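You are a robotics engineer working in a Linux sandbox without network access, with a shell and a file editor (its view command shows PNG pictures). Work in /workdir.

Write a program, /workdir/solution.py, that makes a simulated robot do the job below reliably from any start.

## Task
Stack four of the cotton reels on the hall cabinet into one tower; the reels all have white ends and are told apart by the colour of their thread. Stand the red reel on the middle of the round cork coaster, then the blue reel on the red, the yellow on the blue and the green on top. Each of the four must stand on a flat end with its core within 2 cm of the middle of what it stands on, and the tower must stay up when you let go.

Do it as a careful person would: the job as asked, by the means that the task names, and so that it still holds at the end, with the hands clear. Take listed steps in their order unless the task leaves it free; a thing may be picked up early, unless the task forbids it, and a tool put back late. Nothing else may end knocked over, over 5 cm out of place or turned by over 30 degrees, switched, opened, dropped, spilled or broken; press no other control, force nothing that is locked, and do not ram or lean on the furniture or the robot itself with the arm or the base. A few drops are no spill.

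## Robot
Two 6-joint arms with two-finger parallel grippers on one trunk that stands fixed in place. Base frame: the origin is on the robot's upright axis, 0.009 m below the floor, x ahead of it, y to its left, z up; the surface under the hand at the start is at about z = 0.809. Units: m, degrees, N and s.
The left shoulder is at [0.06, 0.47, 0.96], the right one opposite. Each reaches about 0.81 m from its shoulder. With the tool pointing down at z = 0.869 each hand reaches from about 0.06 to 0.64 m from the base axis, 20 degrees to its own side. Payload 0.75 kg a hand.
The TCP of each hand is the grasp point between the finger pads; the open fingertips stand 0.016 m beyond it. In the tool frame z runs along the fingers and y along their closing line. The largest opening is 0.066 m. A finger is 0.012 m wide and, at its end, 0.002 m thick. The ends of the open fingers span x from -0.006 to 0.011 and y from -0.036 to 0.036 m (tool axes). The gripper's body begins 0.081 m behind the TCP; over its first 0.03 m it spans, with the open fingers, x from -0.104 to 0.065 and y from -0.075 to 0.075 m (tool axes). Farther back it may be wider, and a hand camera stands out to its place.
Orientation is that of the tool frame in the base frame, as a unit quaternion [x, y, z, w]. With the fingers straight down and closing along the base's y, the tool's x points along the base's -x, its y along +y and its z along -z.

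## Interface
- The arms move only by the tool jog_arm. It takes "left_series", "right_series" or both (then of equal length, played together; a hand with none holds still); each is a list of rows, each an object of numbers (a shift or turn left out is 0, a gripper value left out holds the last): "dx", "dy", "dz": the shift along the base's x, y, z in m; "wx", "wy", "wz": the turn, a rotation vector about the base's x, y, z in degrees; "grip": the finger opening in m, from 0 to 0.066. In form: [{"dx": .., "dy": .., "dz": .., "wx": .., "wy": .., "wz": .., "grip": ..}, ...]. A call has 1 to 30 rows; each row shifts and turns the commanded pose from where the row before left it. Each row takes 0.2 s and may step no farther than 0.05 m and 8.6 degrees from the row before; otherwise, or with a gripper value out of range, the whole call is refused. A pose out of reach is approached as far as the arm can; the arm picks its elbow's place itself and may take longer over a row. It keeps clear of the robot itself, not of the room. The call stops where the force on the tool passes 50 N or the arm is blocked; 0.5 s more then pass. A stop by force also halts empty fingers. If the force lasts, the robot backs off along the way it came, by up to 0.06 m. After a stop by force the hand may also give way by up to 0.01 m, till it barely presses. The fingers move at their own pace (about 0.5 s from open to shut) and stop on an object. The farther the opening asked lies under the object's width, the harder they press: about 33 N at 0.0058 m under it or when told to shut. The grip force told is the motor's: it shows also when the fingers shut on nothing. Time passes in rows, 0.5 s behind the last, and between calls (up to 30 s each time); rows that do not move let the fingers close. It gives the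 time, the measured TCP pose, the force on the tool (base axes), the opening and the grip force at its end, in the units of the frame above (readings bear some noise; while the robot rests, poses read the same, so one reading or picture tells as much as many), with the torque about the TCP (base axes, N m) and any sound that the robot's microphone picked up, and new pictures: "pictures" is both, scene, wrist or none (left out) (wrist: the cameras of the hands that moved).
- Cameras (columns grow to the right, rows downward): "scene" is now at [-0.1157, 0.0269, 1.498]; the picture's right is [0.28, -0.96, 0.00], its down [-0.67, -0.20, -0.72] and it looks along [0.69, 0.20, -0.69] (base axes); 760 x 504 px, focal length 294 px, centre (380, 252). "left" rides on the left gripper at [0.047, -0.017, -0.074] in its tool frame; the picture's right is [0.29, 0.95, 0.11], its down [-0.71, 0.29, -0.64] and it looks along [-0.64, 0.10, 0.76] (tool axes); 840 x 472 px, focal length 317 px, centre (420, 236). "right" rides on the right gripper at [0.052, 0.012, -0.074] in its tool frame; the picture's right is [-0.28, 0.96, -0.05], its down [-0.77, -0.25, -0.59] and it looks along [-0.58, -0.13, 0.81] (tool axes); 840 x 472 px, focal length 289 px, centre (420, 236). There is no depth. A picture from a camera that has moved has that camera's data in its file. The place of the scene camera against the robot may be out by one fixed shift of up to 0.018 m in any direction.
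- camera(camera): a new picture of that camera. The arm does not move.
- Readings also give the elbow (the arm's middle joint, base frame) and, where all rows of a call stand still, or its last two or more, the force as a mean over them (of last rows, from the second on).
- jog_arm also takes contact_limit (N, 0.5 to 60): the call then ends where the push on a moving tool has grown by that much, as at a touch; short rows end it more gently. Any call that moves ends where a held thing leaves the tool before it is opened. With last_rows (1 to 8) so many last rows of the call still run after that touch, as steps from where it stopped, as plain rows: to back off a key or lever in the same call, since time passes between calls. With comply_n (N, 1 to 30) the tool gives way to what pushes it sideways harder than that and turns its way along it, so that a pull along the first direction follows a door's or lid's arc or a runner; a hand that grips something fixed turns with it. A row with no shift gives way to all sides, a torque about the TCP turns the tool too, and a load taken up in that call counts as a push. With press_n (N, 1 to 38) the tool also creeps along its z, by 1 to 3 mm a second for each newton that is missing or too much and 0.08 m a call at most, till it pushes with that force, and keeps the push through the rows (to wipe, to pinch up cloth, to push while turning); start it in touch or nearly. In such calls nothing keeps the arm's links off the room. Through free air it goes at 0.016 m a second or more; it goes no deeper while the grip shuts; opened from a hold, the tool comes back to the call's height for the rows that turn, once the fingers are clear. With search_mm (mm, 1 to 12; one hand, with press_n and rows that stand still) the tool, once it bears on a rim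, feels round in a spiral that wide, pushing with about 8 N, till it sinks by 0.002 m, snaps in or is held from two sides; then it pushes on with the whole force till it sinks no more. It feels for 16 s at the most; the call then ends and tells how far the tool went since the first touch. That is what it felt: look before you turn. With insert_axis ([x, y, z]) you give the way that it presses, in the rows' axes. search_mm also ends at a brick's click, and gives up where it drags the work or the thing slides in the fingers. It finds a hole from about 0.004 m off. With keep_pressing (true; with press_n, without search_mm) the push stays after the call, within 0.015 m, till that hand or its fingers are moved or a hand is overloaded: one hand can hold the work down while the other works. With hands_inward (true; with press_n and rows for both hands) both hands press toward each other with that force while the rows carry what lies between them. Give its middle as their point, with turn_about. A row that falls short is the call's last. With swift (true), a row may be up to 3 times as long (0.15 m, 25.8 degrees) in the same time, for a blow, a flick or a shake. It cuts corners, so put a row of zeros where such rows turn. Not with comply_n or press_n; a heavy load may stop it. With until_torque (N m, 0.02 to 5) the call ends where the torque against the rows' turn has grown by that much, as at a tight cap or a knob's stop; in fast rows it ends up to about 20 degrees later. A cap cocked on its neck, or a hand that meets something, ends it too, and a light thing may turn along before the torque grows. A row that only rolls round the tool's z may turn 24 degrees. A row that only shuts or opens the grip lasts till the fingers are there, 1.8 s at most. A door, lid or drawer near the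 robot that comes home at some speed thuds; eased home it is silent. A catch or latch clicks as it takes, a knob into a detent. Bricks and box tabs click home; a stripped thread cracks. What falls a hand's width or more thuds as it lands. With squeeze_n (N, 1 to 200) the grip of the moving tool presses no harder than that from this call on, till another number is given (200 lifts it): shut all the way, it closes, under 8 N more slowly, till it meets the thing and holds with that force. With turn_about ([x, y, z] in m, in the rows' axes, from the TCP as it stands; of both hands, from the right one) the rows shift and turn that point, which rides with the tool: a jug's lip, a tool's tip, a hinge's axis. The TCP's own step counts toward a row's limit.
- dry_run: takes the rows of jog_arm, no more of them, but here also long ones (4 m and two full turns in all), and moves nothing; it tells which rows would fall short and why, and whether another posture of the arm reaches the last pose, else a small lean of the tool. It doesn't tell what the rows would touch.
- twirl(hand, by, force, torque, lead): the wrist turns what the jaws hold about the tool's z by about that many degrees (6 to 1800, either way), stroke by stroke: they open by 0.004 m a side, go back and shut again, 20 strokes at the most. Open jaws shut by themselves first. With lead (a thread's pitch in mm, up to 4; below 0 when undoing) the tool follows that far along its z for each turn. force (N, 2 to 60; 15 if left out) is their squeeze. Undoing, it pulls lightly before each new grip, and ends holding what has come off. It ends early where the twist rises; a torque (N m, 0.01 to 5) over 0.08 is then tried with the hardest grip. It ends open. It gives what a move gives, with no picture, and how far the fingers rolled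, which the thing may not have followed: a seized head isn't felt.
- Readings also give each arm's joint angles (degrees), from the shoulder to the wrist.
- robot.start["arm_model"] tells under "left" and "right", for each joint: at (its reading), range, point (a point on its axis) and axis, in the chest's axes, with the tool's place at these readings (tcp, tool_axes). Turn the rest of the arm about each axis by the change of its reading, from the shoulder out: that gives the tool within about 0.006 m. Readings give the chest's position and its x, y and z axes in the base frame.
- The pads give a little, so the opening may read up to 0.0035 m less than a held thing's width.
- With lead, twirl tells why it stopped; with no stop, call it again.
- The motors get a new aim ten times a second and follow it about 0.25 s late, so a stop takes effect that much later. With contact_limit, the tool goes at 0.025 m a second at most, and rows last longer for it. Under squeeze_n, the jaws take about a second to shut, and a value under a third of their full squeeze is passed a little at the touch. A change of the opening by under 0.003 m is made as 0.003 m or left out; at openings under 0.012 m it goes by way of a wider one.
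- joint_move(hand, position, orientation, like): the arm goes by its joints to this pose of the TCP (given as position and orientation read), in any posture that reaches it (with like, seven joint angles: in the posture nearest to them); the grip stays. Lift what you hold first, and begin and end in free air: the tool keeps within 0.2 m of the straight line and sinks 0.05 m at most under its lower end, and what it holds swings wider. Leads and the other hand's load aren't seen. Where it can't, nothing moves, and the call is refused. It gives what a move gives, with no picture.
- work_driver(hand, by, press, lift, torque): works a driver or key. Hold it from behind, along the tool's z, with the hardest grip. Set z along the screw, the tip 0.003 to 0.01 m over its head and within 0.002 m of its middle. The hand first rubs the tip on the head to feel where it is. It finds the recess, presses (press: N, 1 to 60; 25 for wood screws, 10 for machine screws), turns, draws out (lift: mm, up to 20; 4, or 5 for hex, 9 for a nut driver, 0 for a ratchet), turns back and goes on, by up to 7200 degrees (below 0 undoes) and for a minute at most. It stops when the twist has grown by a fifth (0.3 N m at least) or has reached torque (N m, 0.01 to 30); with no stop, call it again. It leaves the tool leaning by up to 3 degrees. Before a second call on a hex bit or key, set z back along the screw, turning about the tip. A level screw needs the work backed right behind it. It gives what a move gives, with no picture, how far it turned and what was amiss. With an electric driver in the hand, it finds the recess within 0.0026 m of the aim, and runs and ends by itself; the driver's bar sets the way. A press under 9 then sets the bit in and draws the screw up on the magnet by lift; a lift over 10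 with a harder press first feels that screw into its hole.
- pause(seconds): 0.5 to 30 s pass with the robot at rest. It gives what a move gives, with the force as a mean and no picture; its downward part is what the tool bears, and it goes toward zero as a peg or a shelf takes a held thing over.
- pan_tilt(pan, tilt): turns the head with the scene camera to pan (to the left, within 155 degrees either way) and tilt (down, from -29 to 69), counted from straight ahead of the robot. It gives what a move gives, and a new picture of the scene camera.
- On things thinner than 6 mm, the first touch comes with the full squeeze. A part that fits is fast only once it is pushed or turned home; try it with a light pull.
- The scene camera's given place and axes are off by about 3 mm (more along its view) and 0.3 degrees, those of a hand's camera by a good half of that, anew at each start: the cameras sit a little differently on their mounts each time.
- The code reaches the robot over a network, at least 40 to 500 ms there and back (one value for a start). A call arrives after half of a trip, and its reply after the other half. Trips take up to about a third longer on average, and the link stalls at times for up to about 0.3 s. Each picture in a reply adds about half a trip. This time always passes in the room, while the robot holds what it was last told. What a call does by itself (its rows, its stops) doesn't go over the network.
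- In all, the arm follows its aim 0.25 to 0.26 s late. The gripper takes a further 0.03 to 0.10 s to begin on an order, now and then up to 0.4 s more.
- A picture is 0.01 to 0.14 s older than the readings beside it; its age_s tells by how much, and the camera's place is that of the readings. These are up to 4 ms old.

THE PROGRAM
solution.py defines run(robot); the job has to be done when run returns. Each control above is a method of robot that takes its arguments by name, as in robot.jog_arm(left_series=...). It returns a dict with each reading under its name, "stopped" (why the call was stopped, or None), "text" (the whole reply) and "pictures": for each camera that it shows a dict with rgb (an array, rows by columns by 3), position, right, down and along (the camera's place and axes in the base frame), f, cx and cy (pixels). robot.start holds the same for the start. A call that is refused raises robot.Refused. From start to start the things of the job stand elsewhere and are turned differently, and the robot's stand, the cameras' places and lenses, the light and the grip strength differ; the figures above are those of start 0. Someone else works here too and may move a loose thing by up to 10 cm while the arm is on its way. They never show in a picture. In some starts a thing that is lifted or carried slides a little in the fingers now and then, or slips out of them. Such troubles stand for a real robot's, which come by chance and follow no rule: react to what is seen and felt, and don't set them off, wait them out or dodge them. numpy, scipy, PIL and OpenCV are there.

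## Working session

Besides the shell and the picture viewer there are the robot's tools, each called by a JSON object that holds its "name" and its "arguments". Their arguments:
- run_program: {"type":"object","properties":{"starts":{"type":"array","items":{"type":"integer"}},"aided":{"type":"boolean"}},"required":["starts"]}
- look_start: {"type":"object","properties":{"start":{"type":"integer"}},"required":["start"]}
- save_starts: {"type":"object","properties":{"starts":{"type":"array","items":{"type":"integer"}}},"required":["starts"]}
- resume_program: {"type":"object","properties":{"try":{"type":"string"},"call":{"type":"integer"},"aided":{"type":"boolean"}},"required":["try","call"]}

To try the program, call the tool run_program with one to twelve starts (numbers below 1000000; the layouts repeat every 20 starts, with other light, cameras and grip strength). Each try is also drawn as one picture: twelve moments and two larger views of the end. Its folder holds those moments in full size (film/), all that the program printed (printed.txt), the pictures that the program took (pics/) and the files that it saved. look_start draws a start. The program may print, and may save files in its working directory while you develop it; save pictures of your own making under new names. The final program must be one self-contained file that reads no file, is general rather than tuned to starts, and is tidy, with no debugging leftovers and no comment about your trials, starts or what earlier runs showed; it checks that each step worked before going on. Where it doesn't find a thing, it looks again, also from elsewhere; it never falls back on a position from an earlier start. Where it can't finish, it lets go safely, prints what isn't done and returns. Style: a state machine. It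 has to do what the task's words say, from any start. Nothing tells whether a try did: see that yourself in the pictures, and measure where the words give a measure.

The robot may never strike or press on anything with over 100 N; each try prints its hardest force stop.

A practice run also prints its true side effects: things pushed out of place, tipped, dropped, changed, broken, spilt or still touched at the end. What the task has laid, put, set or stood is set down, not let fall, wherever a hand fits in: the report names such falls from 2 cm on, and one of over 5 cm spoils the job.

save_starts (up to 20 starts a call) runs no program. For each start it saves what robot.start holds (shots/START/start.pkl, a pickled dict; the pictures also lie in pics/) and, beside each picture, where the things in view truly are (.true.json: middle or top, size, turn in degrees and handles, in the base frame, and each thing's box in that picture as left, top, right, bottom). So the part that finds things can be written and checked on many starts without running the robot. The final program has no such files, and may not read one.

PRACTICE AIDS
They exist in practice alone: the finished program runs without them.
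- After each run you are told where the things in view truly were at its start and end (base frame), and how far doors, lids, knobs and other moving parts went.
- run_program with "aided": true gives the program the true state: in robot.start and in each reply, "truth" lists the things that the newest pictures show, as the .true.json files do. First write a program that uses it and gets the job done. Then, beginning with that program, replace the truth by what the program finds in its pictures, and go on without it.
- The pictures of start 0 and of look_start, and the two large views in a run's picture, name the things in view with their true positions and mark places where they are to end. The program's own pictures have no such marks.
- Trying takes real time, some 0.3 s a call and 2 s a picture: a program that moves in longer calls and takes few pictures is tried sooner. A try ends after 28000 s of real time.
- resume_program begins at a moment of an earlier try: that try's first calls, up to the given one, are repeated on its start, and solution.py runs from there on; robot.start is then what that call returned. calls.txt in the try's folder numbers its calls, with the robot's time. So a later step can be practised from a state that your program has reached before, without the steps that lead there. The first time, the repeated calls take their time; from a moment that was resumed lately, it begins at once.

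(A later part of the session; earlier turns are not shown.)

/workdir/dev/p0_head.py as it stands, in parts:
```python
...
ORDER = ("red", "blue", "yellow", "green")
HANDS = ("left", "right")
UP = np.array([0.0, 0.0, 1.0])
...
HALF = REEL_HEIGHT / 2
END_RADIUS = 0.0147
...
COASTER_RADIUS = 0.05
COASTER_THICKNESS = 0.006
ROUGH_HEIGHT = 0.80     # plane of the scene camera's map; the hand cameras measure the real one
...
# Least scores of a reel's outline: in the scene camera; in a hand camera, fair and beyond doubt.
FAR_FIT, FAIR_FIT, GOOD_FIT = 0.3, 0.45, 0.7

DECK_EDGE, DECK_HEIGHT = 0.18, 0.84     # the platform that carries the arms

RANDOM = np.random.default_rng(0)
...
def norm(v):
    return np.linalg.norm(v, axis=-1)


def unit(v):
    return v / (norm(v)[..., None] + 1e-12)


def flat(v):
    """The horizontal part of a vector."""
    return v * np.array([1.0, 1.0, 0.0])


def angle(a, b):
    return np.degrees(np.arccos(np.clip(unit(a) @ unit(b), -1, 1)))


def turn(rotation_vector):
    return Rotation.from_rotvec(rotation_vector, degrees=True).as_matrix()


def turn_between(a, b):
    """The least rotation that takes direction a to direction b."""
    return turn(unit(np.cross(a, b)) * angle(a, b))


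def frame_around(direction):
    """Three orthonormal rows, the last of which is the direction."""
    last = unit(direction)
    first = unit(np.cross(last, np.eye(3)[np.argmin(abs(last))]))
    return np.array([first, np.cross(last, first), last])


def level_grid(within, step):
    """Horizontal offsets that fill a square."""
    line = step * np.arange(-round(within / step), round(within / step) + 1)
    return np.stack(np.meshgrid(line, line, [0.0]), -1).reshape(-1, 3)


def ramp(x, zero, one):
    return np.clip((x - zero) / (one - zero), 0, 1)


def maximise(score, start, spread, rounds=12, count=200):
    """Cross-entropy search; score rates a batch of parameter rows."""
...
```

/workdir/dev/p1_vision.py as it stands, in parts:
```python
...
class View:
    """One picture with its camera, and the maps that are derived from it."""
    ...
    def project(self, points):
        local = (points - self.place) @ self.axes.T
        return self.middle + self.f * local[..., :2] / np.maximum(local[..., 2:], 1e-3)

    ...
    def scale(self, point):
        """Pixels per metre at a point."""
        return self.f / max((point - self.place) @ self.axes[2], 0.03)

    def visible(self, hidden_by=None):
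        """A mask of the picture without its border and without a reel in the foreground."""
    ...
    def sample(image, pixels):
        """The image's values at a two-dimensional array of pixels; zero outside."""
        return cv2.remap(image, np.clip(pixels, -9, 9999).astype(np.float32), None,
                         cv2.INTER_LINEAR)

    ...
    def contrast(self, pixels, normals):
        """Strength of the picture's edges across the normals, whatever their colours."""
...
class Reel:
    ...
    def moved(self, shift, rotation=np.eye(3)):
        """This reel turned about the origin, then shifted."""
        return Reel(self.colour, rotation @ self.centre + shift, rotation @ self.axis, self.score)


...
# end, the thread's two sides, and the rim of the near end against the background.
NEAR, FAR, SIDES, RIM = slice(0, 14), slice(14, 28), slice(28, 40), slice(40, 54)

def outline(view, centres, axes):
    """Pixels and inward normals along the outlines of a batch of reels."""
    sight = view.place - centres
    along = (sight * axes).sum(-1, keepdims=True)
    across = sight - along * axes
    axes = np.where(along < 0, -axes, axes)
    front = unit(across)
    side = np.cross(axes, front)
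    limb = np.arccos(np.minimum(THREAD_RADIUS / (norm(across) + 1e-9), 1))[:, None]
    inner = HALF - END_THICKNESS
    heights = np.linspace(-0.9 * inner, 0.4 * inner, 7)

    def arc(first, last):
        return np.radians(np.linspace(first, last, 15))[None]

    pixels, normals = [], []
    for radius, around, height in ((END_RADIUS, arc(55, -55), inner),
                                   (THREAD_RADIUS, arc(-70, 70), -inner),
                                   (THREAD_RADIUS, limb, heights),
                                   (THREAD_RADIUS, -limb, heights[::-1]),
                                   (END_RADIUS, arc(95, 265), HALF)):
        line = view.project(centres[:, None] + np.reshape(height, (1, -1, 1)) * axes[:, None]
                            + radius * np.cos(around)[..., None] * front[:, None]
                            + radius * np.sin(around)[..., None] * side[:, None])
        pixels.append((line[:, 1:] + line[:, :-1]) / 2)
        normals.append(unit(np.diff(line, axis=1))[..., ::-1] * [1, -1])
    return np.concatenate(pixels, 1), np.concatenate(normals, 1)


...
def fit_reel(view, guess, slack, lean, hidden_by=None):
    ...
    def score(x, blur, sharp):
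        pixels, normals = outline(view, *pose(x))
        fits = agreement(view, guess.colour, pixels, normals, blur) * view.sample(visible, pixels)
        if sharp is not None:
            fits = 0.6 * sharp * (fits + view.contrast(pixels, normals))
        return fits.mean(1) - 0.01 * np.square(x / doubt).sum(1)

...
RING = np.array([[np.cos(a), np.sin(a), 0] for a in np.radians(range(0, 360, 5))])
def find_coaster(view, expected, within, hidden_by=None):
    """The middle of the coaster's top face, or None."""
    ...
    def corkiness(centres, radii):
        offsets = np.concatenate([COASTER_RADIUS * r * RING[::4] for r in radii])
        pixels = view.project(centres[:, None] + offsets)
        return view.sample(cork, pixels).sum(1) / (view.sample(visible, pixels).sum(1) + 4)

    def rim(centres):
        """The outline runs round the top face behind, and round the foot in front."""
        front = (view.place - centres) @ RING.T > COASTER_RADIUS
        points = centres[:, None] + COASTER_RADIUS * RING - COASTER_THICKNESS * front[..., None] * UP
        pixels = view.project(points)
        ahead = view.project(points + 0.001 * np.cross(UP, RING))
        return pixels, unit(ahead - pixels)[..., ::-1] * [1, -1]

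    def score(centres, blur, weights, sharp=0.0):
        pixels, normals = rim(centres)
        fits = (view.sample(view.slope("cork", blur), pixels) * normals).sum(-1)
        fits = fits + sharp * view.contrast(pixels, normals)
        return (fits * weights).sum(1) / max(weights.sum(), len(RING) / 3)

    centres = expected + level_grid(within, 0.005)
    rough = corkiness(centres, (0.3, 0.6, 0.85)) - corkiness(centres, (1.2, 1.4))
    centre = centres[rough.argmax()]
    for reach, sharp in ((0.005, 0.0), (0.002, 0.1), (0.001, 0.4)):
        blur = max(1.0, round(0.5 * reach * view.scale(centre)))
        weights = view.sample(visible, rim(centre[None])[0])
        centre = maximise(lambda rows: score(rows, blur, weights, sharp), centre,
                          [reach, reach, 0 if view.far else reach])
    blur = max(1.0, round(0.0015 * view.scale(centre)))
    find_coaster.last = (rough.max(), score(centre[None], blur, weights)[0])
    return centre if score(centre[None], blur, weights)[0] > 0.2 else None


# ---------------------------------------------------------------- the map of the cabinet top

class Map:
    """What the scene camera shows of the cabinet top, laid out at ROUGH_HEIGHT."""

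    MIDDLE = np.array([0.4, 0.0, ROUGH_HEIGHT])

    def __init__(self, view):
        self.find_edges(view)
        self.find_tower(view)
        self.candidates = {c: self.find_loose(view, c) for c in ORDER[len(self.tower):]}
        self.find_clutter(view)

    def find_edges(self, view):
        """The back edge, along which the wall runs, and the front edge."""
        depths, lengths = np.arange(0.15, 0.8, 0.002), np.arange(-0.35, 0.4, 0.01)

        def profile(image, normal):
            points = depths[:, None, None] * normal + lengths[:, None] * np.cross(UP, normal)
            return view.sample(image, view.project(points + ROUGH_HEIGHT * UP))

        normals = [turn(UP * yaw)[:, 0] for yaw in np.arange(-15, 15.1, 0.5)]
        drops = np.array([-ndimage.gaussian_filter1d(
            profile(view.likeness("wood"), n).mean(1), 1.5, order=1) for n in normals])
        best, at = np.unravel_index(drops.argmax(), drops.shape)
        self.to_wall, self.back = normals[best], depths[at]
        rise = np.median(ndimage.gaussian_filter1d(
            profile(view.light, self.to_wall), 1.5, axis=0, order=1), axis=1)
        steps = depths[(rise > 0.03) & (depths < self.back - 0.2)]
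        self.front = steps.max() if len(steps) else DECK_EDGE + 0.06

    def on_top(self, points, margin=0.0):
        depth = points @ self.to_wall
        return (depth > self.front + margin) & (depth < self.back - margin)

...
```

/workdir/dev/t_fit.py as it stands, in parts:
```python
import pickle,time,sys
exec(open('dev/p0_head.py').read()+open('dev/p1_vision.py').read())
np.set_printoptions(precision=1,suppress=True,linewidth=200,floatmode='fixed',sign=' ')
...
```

View /workdir/dev/w.png

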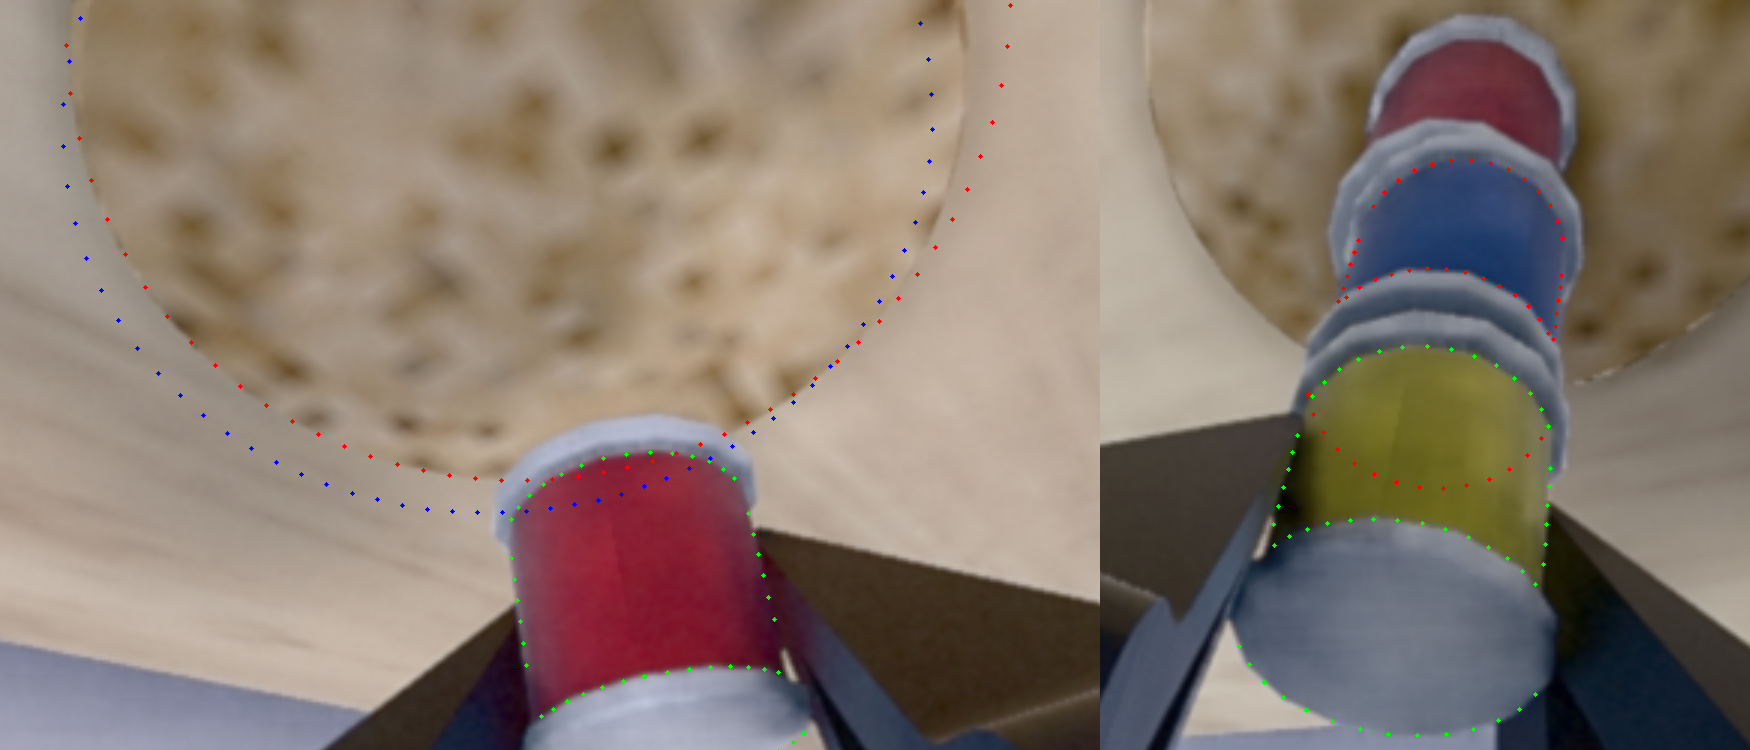

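```bash
cd /workdir; python - <<'E'
s=open('dev/p1_vision.py').read()
s=s.replace('''NEAR, FAR, SIDES, RIM = slice(0, 14), slice(14, 28), slice(28, 40), slice(40, 54)''','''BORDERS, SIDES, RIM = slice(0, 28), slice(28, 40), slice(40, 60)''')
s=s.replace('''    def arc(first, last):
        return np.radians(np.linspace(first, last, 15))[None]''','''    def arc(first, last, count=15):
        return np.radians(np.linspace(first, last, count))[None]''')
s=s.replace('''(END_RADIUS, arc(95, 265), HALF)):''','''(END_RADIUS, arc(66, 90, 4), inner),
                                   (END_RADIUS, arc(-90, -66, 4), inner),
                                   (END_RADIUS, arc(90, 270), HALF)):''')
s=s.replace('''            fits = 0.6 * sharp * (fits + view''','''            fits[:, SIDES] *= 0.3     # sheen and shade falsify the colour there
            fits = 0.6 * sharp * (fits + view''')
a=s.index('    def rim(centres):');b=s.index('# ---------------------------------------------------------------- the map')
s=s[:a]+'''    centres = expected + level_grid(within, 0.005)
    rough = corkiness(centres, (0.3, 0.6, 0.85)) - corkiness(centres, (1.2, 1.4))
    guess = centres[rough.argmax()]
    shifts = np.eye(3) if view.far else frame_around(guess - view.place)

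    def rim(x):
        """The outline runs round the top face behind, and round the foot in front."""
        front = (view.place - guess) @ RING.T > COASTER_RADIUS
        rise = COASTER_RADIUS * x[:, 3:] @ RING[:, :2].T - COASTER_THICKNESS * front
        points = (guess + x[:, :3] @ shifts)[:, None] + COASTER_RADIUS * RING + rise[..., None] * UP
        pixels = view.project(points)
        ahead = view.project(points + 0.001 * np.cross(UP, RING))
        return pixels, unit(ahead - pixels)[..., ::-1] * [1, -1]

    def score(x, reach, weights, sharp=0.0):
        pixels, normals = rim(x)
        slope = view.slope("cork", max(1.0, round(0.5 * reach * view.scale(guess))))
        fits = (view.sample(slope, pixels) * normals).sum(-1) + sharp * view.contrast(pixels, normals)
        return ((fits * weights).sum(1) / max(weights.sum(), len(RING) / 3)
                - 0.01 * np.square(x[:, 3:] / 0.03).sum(1))

    x = np.zeros(5)
    for reach, sharp in ((0.007, 0.0), (0.003, 0.1), (0.001, 0.4)):
        weights = view.sample(visible, rim(x[None])[0])
        spread = reach * np.array([1, 1, 0, 0, 0] if view.far else [1, 1, 2, 6, 6])
        x = maximise(lambda rows: score(rows, reach, weights, sharp), x, spread)
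    find_coaster.last = (rough.max(), score(x[None], 0.003, weights)[0])
    return guess + x[:3] @ shifts if score(x[None], 0.003, weights)[0] > 0.3 else None


'''+s[b:]
open('dev/p1_vision.py','w').write(s)
E
python dev/t_fit.py run | sed 's/  */ /g' | grep -e coaster -e '^2[4-9]' -e '^4[1-6]' -e '^5[79]' -e '^6[02]' | sed 's/tool.*\] err.*\] [0-9] //'
cat > dev/p2_arm.py <<'E'
# ---------------------------------------------------------------- the arms

class Setback(Exception):
    """A step did not work; the state machine recovers from it."""


def tool_axes(yaw, pitch):
    """Tool axes (columns) for fingers that slant by pitch from the vertical towards yaw."""
    return turn(UP * yaw) @ turn([0, -pitch, 0]) @ np.diag([-1.0, 1.0, -1.0])


class Arm:
    """One arm. Its readings are corrected by the tilt that its camera has measured."""

    RISING_LEAD = 0.022     # how far the command runs ahead of a rising hand

    def __init__(self, robot, side):
        self.robot, self.side = robot, side
        model = robot.start["arm_model"][side]
        shoulder, elbow, wrist = (np.array(model["point"][i]) for i in (1, 3, 5))
        self.upper, self.fore = norm(elbow - shoulder), norm(wrist - elbow)
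        self.hand = norm(np.array(model["tcp"]) - wrist)
        self.shoulder = shoulder + robot.start["chest position"]
        self.tilt = np.eye(3)
        self.offset = np.zeros(3)   # from the map to this arm's readings
        self.calibrated = False
        self.lead = 0.0             # commanded height above the reached one
        self.view = None
        self.read(robot.start)
        self.camera = self.to_tool(self.view.place)
        self.camera_body = self.to_tool(self.view.place - 0.01 * self.view.axes[2])

    def read(self, reply):
        self.position = np.array(reply[f"{self.side}_position"], float)
        self.axes = self.tilt @ Rotation.from_quat(reply[f"{self.side}_orientation"]).as_matrix()
        self.opening = reply[f"{self.side}_gripper_width"]
        if self.side in (reply.get("pictures") or {}):
            self.view = View(reply["pictures"][self.side])
            self.tilt_view(self.tilt)

    def tilt_view(self, rotation):
        self.view.place = self.position + rotation @ (self.view.place - self.position)
        self.view.axes = self.view.axes @ rotation.T

    def level_on(self, reel):
        """Take a standing reel as a plumb line; gives the reel in the corrected frame."""
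        if angle(reel.axis, UP) > 9:
            return reel
        rotation = turn_between(reel.axis, UP)
        self.tilt, self.axes = rotation @ self.tilt, rotation @ self.axes
        self.tilt_view(rotation)
        return reel.moved(-self.position).moved(self.position, rotation)

    def to_tool(self, point):
        return (point - self.position) @ self.axes

    def heading(self, point):
        return np.degrees(np.arctan2(*(point - self.shoulder)[1::-1]))

    def run(self, rows, look=False, **options):
        reply = self.robot.jog_arm(**{f"{self.side}_series": rows},
                                   pictures="wrist" if look else "none", **options)
        aimed = self.position[2] + self.lead + sum(row.get("dz", 0) for row in rows)
        self.read(reply)
        self.lead = float(np.clip(aimed - self.position[2], -0.012, 0.028))
        if reply["stopped"]:
            self.lead = 0.0
            raise Setback(f"the {self.side} arm was stopped: {reply['stopped']}")

    def nudge(self, shift, axes=None, speed=0.03, look=False):
        """Shift the command, turn the tool to the given axes, and let the arm settle."""
        spin = np.zeros(3)
        if axes is not None:
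            spin = Rotation.from_matrix(axes @ self.axes.T).as_rotvec(degrees=True)
        count = int(np.clip(np.ceil(max(norm(shift) / (0.2 * speed), norm(spin) / 5)), 1, 27))
        row = dict(zip(("dx", "dy", "dz", "wx", "wy", "wz"), (np.r_[shift, spin] / count).tolist()))
        self.run([row] * count + [{"dx": 0.0}] * (3 if look else 1), look)

    def go(self, position, axes=None, speed=0.12, look=False):
        """Move to a place, taking up the joints' play when the hand turns up or down."""
        shift = position - self.position
        if shift[2] > 0.005:
            shift[2] += max(self.RISING_LEAD - self.lead, 0)
        elif shift[2] < -0.005:
            shift[2] -= max(self.lead, 0)
        else:
            shift[2] += 0.005 - self.lead
        self.nudge(shift, axes, speed, look)

    def rise_to(self, height, look=False):
        if height > self.position[2] + 0.005 or look:
            self.go(flat(self.position) + UP * max(height, self.position[2]), speed=0.09, look=look)

    def grip(self, opening, look=False):
        self.run([{"grip": float(opening)}, {"dx": 0.0}, {"dx": 0.0}], look, squeeze_n=SQUEEZE)

    def park(self, back=0.0):
        """Draw the hand aside, out of the scene camera's way."""
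        place = np.array([0.28 - back, 0.9 * self.shoulder[1], ROUGH_HEIGHT + 0.28 + back])
        if norm(place - self.position) > 0.03:
            self.rise_to(ROUGH_HEIGHT + 0.2)
            self.go(place, tool_axes(self.heading(place), 15), speed=0.2)

    def strain(self, position, axes):
        """A cost for stretching the arm or twisting its wrist; infinite out of reach."""
        fingers = axes[:, 2]
        wrist = position - self.hand * fingers - self.shoulder
        distance = norm(wrist)
        spare = self.upper + self.fore - distance
        if spare < 0.012 or norm(flat(wrist)) < 0.12:
            return np.inf
        droop = np.arccos((distance ** 2 + self.fore ** 2 - self.upper ** 2)
                          / (2 * distance * self.fore))
        elbow_axis = unit(np.cross(UP, wrist))
        forearm = turn(elbow_axis * np.degrees(droop)) @ unit(wrist)
        wrist_axis = np.cross(forearm, fingers)
        bend, roll = angle(forearm, fingers), angle(wrist_axis, elbow_axis)
        if bend > 118 or roll > 140 or angle(wrist_axis, axes[:, 1]) > 150:
            return np.inf
        return 3 * ramp(spare, 0.045, 0.012) ** 2 + 2 * ramp(bend, 16, 0) + ramp(roll, 70, 140)

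    def boxes(self, opening):
        """The gripper as boxes in the tool frame: lower and upper corners."""
        inner = opening / 2
        boxes = [((-0.022, -0.076, -0.108), (0.022, 0.076, -0.079)),
                 ((-0.036, -0.03, -0.24), (0.036, 0.03, -0.1)),
                 ((-0.105, -0.024, -0.135), (-0.03, 0.024, -0.082)),
                 (self.camera_body - 0.011, self.camera_body + 0.011)]
        for x0, x1, thick, z0, z1 in ((-0.006, 0.007, 0.003, 0.008, 0.016),
                                      (-0.008, 0.014, 0.007, -0.004, 0.008),
                                      (-0.011, 0.022, 0.013, -0.02, -0.004),
                                      (-0.014, 0.031, 0.02, -0.036, -0.02),
                                      (-0.019, 0.036, 0.028, -0.08, -0.036)):
            boxes += [((x0, inner, z0), (x1, inner + thick, z1)),
                      ((x0, -inner - thick, z0), (x1, -inner, z1))]
        return np.array(boxes)


# ---------------------------------------------------------------- planning

@dataclass
class Pose:
    """A tool pose on the map, with the opening of the fingers there and its cost."""
    position: np.ndarray
    axes: np.ndarray
    opening: float
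    cost: float


@dataclass
class Plan:
    arm: Arm
    grasp: Pose
    goal: np.ndarray    # the point on the map on which the reel is to rest
    to_tower: bool
    stand: bool = True  # False: a lying reel is only moved to where there is room


def best_of(poses):
    return min((p for p in poses if np.isfinite(p.cost)), key=lambda p: p.cost, default=None)


class Planner:
    """Chooses how to move one reel among the other things on the map."""

    CORNERS = np.array(list(product((0, 1), repeat=3)))

    def __init__(self, chart, reel, others, stacked):
        self.map, self.reel, self.stacked = chart, reel, stacked
        self.others = others
        ground = chart.clutter_without([reel] + others)
        self.ground = ground
        self.solid = np.concatenate([ground + UP * h for h in (0.01, 0.022, 0.033)]
                                    + [r.points() for r in others])
        self.maybe = np.concatenate([ground[::3] + UP * h for h in (0.06, 0.09, 0.12)])

    def tower_top(self):
        if self.stacked:
            return self.map.tower[self.stacked - 1].centre + HALF * UP
        return self.map.coaster

    @staticmethod
    def distance(points, position, axes, boxes):
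        local = (points[norm(points - position) < 0.2] - position) @ axes
        outside = np.maximum(boxes[:, None, 0] - local, local - boxes[:, None, 1])
        return norm(np.maximum(outside, 0)).min(initial=1.0)

    def rate(self, arm, position, axes, opening):
        """Cost a pose, together with the way to it along the fingers."""
        way = [position - axes[:, 2] * back for back in (0, 0.025, 0.05, 0.1)]
        cost = max(arm.strain(p + arm.offset, axes) for p in (way[0], way[2], way[0] + 0.04 * UP))
        if np.isfinite(cost):
            boxes = arm.boxes(opening)
            corners = position + boxes[:, self.CORNERS, range(3)].reshape(-1, 3) @ axes.T
            room = min(self.map.back + WALL_GAP - (corners @ self.map.to_wall).max(),
                       *(self.distance(self.solid, p, axes, boxes) for p in way))
            cost += 8 * ramp(room, 0.025, 0) ** 2 if room > 0.003 else np.inf
            cost += 0.5 * ramp(self.distance(self.maybe, position, axes, boxes), 0.02, 0)
            swivel = angle(axes[:, 1], tool_axes(arm.heading(position), 0)[:, 1])
            slant = angle(axes[:, 2], -UP)
            cost += (swivel / 50) ** 2 + ((slant - 25) / 15) ** 2 + 1.5 * (opening < WIDE)
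        return Pose(position, axes, opening, cost)

    def grasp(self, arm, pitch, yaws):
        """The best grasp with this pitch, or None."""
        poses = []
        for yaw, opening in product(yaws, (WIDE, NARROW)):
            axes = tool_axes(yaw, pitch)
            poses.append(self.rate(arm, grasp_point(self.reel, axes), axes, opening))
        return best_of(poses)

    def release(self, arm, centre, up, goal, lean=0.0):
        """The best pose to set a held reel (centre and up in the tool frame) on a goal."""
        poses = []
        for x, _, z in (up, -up):
            level = np.degrees(np.arctan2(-x, -z))
            pitch = np.clip(level, *PITCH_RANGE)
            if abs(pitch - level) > lean + 0.1:
                continue
            for swivel, opening in product(SWIVELS, (WIDE, NARROW)):
                axes = tool_axes(arm.heading(goal) + swivel, pitch)
                position = goal + UP * depth_below(axes @ up) - axes @ centre
                poses.append(self.rate(arm, position, axes, opening))
                poses[-1].cost += (abs(pitch - level) / 12) ** 2
        return best_of(poses)

    def transfer(self, arms, goal, to_tower, stand=True):
        """The cheapest plan that brings the reel to a goal, or None."""
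        options = []
        along = np.degrees(np.arctan2(self.reel.axis[1], self.reel.axis[0]))
        for arm in arms:
            if self.reel.upright:
                pitches, yaws = range(15, 51, 5), arm.heading(self.reel.centre) + SWIVELS
            elif stand:
                pitches, yaws = (-30, -22, -14, 42, 50), along + np.array([0, 180])
            else:
                pitches, yaws = (0, 15, 30, 45), along + np.array([0, 90, 180, 270])
            for pitch in pitches:
                grasp = self.grasp(arm, pitch, yaws)
                if grasp is None:
                    continue
                up = self.reel.axis if stand and not self.reel.upright else UP
                release = self.release(arm, (self.reel.centre - grasp.position) @ grasp.axes,
                                       up @ grasp.axes, goal, 0 if to_tower else SAFE_LEAN)
                if release is not None:
                    options.append((grasp.cost + release.cost,
                                    Plan(arm, grasp, goal, to_tower, stand)))
        return min(options, key=lambda o: o[0])[1] if options else None

    def free_spots(self, near):
        """Roomy places on the bare top, best first."""
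        spots = Map.MIDDLE + level_grid(0.24, 0.02)
        spots = spots[self.map.on_top(spots, 0.06)
                      & (norm(flat(spots - self.map.coaster)) > COASTER_RADIUS + 0.035)]
        room = cKDTree(self.solid[:, :2]).query(spots[:, :2])[0]
        wall = self.map.back - spots @ self.map.to_wall
        merit = np.minimum(room, 0.12) + np.minimum(wall, 0.16) - 0.3 * norm(flat(spots - near))
        chosen = []
        for i in np.argsort(-merit):
            if room[i] > 0.04 and all(norm(spots[i] - other) > 0.05 for other in chosen):
                chosen.append(spots[i])
        return chosen[:6]

    def plan(self, arms, to_tower):
        """Straight to the tower if that can be done, else to a free spot on the way there."""
        if to_tower and self.reel.upright:
            plan = self.transfer(arms, self.tower_top(), True)
            if plan:
                return plan
        spots = self.free_spots(Map.MIDDLE if self.reel.upright else self.reel.centre)
        for stand, spot in product((True, False), spots):
            plan = self.transfer(arms, spot, False, stand)
            if plan:
                return plan
        return None

    def travel_height(self, start, end):
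        """A height of the TCP at which hand and load clear all that stands near a path."""
        path = np.linspace(start[:2], end[:2], 20)
        near = cKDTree(path).query(self.solid[:, :2])[0] < 0.13
        return self.solid[near, 2].max(initial=ROUGH_HEIGHT + COASTER_THICKNESS) + 0.055


def grasp_point(reel, axes):
    """Where the TCP goes: high enough for the fingertips to stay off the ground."""
    return reel.centre + GRASP_RISE * (UP if reel.upright else axes[:, 2] / axes[2, 2])


def depth_below(axis):
    """How far a reel with this axis reaches below its centre."""
    return HALF * abs(axis[2]) + END_RADIUS * norm(axis[:2])


E
python - <<'E'
s=open('/workdir/dev/p0_head.py').read()
s=s.replace('''DECK_EDGE, DECK_HEIGHT = 0.18, 0.84     # the platform that carries the arms
''','''# Grasping: openings (m), squeeze (N), height of the TCP over a reel's centre (m).
WIDE, NARROW, SQUEEZE, GRASP_RISE = 0.066, 0.046, 20, 0.009
PITCH_RANGE = (-30, 50)             # slants at which the gripper's body stays off the top
SWIVELS = np.arange(-75, 76, 15)    # turns away from the line from the shoulder
SAFE_LEAN = 27                      # a reel let go at this lean settles on its end
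WALL_GAP = 0.01                     # between the cabinet and the wall
''').replace("FAR_FIT, FAIR_FIT, GOOD_FIT = 0.3, 0.45, 0.7","FAR_FIT, FAIR_FIT, GOOD_FIT = 0.3, 0.33, 0.55")
open('/workdir/dev/p0_head.py','w').write(s)
s=open('/workdir/dev/p1_vision.py').read()
s=s.replace("else DECK_EDGE + 0.06","else self.back - 0.3")
s=s.replace('''        self.find_edges(view)
        self.find_tower''','''        self.view = view
        self.find_edges(view)
        self.find_tower''')
s=s.rstrip('\n')+'''

    def clutter_without(self, reels):
        """The clutter that is not accounted for by these reels."""
        free = np.prod([self.view.visible(reel) for reel in reels], axis=0)
        free = cv2.erode(free, np.ones((7, 7)))
        return self.clutter[self.view.sample(free, self.view.project(self.clutter)[None])[0] > 0.5]


'''
open('/workdir/dev/p1_vision.py','w').write(s)
E
cat > dev/t_plan.py <<'E'
import pickle,time,sys,json,types
exec(''.join(open(f'dev/{n}.py').read() for n in('p0_head','p1_vision','p2_arm')))
def yp(arm,p):
    z=p.axes[:,2];y=p.axes[:,1];yaw=np.degrees(np.arctan2(-y[0],y[1]));return '%+d%s(%.1f)'%(round(yaw-arm.heading(p.position)),'n' if p.opening<WIDE else '',p.cost)
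for i in range(20):
    s=pickle.load(open(f'shots/{i}/start.pkl','rb'));T=json.load(open(f'shots/{i}/pics/000_scene.true.json'))['things']
    t0=time.time();m=Map(View(s['pictures']['scene'],True));arms=[Arm(types.SimpleNamespace(start=s),h) for h in HANDS]
    co=np.array([t['centre'] for t in T if t['name']=='coaster'][0])+[0,0,.003]
    for a in arms:a.offset=co-m.coaster
    C=np.array([t['centre'] for t in T if 'drawer' not in t['name']]);rad=np.array([max(t['size'])*.65+.02 for t in T if 'size' in t]+[0]*5)[:len(C)]
    m.clutter=m.clutter[(m.view.sample(m.view.rgb.max(2),m.view.project(m.clutter)[None])[0]>45)&(norm(flat(m.clutter[:,None]+co-m.coaster-C))<rad).any(1)]
    loose=[m.candidates[c][0] for c in ORDER];out=[]
    for k in range(4):
        P=Planner(m,loose[k],loose[k+1:]+m.tower,k);p=P.plan(arms,True)
        m.clutter=m.clutter_without([loose[k]])
        if p is None: out.append('NONE')
        else:
            r=P.release(p.arm,(loose[k].centre-p.grasp.position)@p.grasp.axes,UP@p.grasp.axes,p.goal)
            out.append(f"{p.arm.side[0]}{'' if p.to_tower else ' RELAY'} p{angle(p.grasp.axes[:,2],-UP):.0f} {yp(p.arm,p.grasp)} {yp(p.arm,r)}")
        m.tower.append(Reel(ORDER[k],m.coaster+UP*(.015+.03*k),UP))
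    print(i,' | '.join(out),'%.0fs'%(time.time()-t0))
E
python dev/t_plan.py
```

```text
 7 over 0.68 coaster [ 5.3 32.9 -46.8] [ 61.8 64.7] 0.3s
 8 gap0.03 0.68 coaster [-5.4 -0.7 -2.1] [ 69.8 68.8] 0.3s
 9 gap0.015 0.76 coaster [-3.3 -0.5 -1.6] [ 73.6 69.5] 0.3s
10 gap0.015 0.75 coaster [-2.8 -0.3 -1.4] [ 74.2 68.2] 0.3s
11 gap0.008 0.76 coaster [-2.6 -0.8 -1.3] [ 74.6 65.1] 0.3s
12 gap0.003 0.77 coaster [-1.9 -0.6 -0.5] [ 77.3 62.9] 0.3s
13 gap0 0.78 coaster [-1.8 -0.6 -0.7] [ 75.4 63.6] 0.3s
24 gap0.03 0.68 | 0.67 relerr [-5.9 0.7 0.0] ax [ 3.3 -0.5] 0.4s
25 gap0.015 0.70 | 0.80 relerr [-2.6 0.9 -1.1] ax [ 2.5 -1.5] 0.3s
26 gap0.015 0.70 | 0.81 relerr [-2.5 1.1 -1.1] ax [ 2.7 -1.8] 0.3s
27 gap0.008 0.72 | 0.82 relerr [-2.6 1.2 -1.2] ax [ 2.9 -1.7] 0.3s
28 gap0.003 0.73 | 0.83 relerr [-2.7 1.6 -0.4] ax [ 2.6 -1.8] 0.3s
29 gap0 0.74 | 0.84 relerr [-1.0 1.4 0.3] ax [ 2.7 -1.6] 0.4s
41 gap0.03 0.60 | 0.46 relerr [ 0.3 1.4 0.8] ax [-2.2 -0.4] 0.3s
42 gap0.015 0.63 | 0.57 relerr [-0.6 1.5 2.1] ax [-2.4 -0.0] 0.3s
43 gap0.015 0.64 | 0.58 relerr [-0.7 0.6 1.0] ax [-1.7 0.0] 0.3s
44 gap0.008 0.64 | 0.59 relerr [-0.1 0.4 -1.3] ax [-1.7 -0.7] 0.4s
45 gap0.003 0.65 | 0.58 relerr [-0.6 0.6 0.5] ax [-2.3 -0.5] 0.3s
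46 gap0 0.65 | 0.61 relerr [-0.5 0.9 -0.2] ax [-2.1 -0.5] 0.3s
57 gap0.03 0.49 | 0.57 relerr [ 1.4 2.2 -0.8] ax [-0.6 -1.8] 0.3s
59 gap0.015 0.49 | 0.67 relerr [-0.8 2.8 1.5] ax [-1.6 -0.9] 0.3s
60 gap0.008 0.48 | 0.69 relerr [-2.9 5.0 5.0] ax [-1.6 -0.9] 0.3s
62 gap0 0.42 | 0.72 relerr [-2.6 5.3 5.6] ax [-1.6 -0.8] 0.3s
0 r p30 -15(0.2) +0(0.1) | l p25 +0(0.0) +0(0.4) | l p25 -15(0.1) +0(0.4) | l p30 +15(0.6) +0(0.5) 4s
1 l p25 +0(0.0) +0(0.0) | l p25 +15(0.1) +0(0.4) | l p25 +30(0.4) +0(0.4) | l p25 +15(0.3) +0(0.4) 4s
2 r p25 +0(0.0) +0(0.0) | r p35 +0(0.9) +0(0.8) | l p25 +0(0.0) +0(0.4) | l p25 +15(0.2) +0(0.4) 4s
3 l p25 +0(0.1) +0(0.0) | l p25 +0(0.0) +0(0.4) | l p20 -15(0.7) +0(0.5) | l p25 +0(0.0) +0(0.4) 4s
4 r p25 -15(0.2) +0(0.0) | r p25 +0(0.0) +0(0.4) | l p25 +0(0.1) +0(0.4) | l p20 +15(0.2) +0(0.5) 4s
5 l p30 +0(0.1) +0(0.1) | l p30 +0(0.6) +0(0.5) | l p25 +30(0.7) +0(0.4) | l p25 -15(0.6) +0(0.7) 5s
6 r p15 +45(4.3) +0(0.4) | r p25 +0(0.2) +0(0.4) | r p25 +0(0.0) +0(0.4) | l p25 +0(0.0) +0(0.4) 5s
7 l p30 +0(0.3) +0(0.1) | r p30 +0(0.1) +0(0.9) | l p25 +0(0.0) +0(0.4) | l p25 -15(0.1) +0(0.4) 4s
8 l p25 +0(0.0) +0(0.0) | l p25 +0(0.0) +0(0.4) | l p25 -15(0.6) +0(0.4) | l p25 +0(0.0) +0(0.4) 3s
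9 l p25 +0(0.0) +0(0.0) | r p35 +0(0.4) +0(0.8) | l p25 -15(0.6) +0(0.4) | l p40 +30(2.1) +0(1.3) 4s
10 l p25 +0(0.0) +0(0.0) | l p35 +45(1.3) +15(0.9) | l p25 -15(0.1) +0(0.4) | l p25 +0(0.0) +0(0.4) 3s
11 r p35 -30(0.9) +0(1.3) | r p35 -30(0.8) +0(1.3) | r p35 +0(0.4) +0(1.3) | r p40 +0(1.7) +0(1.4) 4s
12 r p25 -15(0.1) +0(0.0) | r p25 +30(1.0) +0(0.4) | l p25 +30(0.7) +0(0.4) | l p25 +0(0.5) +0(0.4) 4s
13 l p25 +0(0.1) +0(0.0) | l p35 -15n(3.5) +0(0.8) | l p25 +0(0.0) +0(0.4) | l p25 +0(0.0) +0(0.4) 6s
14 l p25 +0(0.0) +0(0.2) | r p35 +0(0.4) +0(1.1) | l p30 -15(0.2) +0(0.5) | l p30 +0(0.2) +0(0.8) 3s
15 l p30 +0(0.1) -15(0.2) | l p30 +0(0.1) +0(0.5) | l p30 +30(0.5) +0(0.5) | l p30 +15(4.2) +0(0.8) 3s
16 l p35 +0(0.5) +0(0.4) | r p30 +15(0.9) +0(1.4) | l p25 +0(0.0) +0(0.4) | l p25 -30(0.9) +0(0.4) 4s
17 r p25 +0(0.0) +0(0.0) | l p25 +0(0.0) +0(0.4) | l p25 -15(0.5) +0(0.4) | l p25 +0(0.5) +0(0.4) 3s
18 r p25 +0(0.0) +0(0.0) | r p30 +0(0.1) +0(0.5) | r p25 +0(0.0) +0(0.4) | l p30 +0(0.1) +0(0.5) 3s
19 l p35 +15(0.5) +0(0.7) | l p35 +0(0.4) +0(0.8) | r p35 +0(0.4) +0(0.8) | l p35 +15(1.2) +0(0.8) 5s
```

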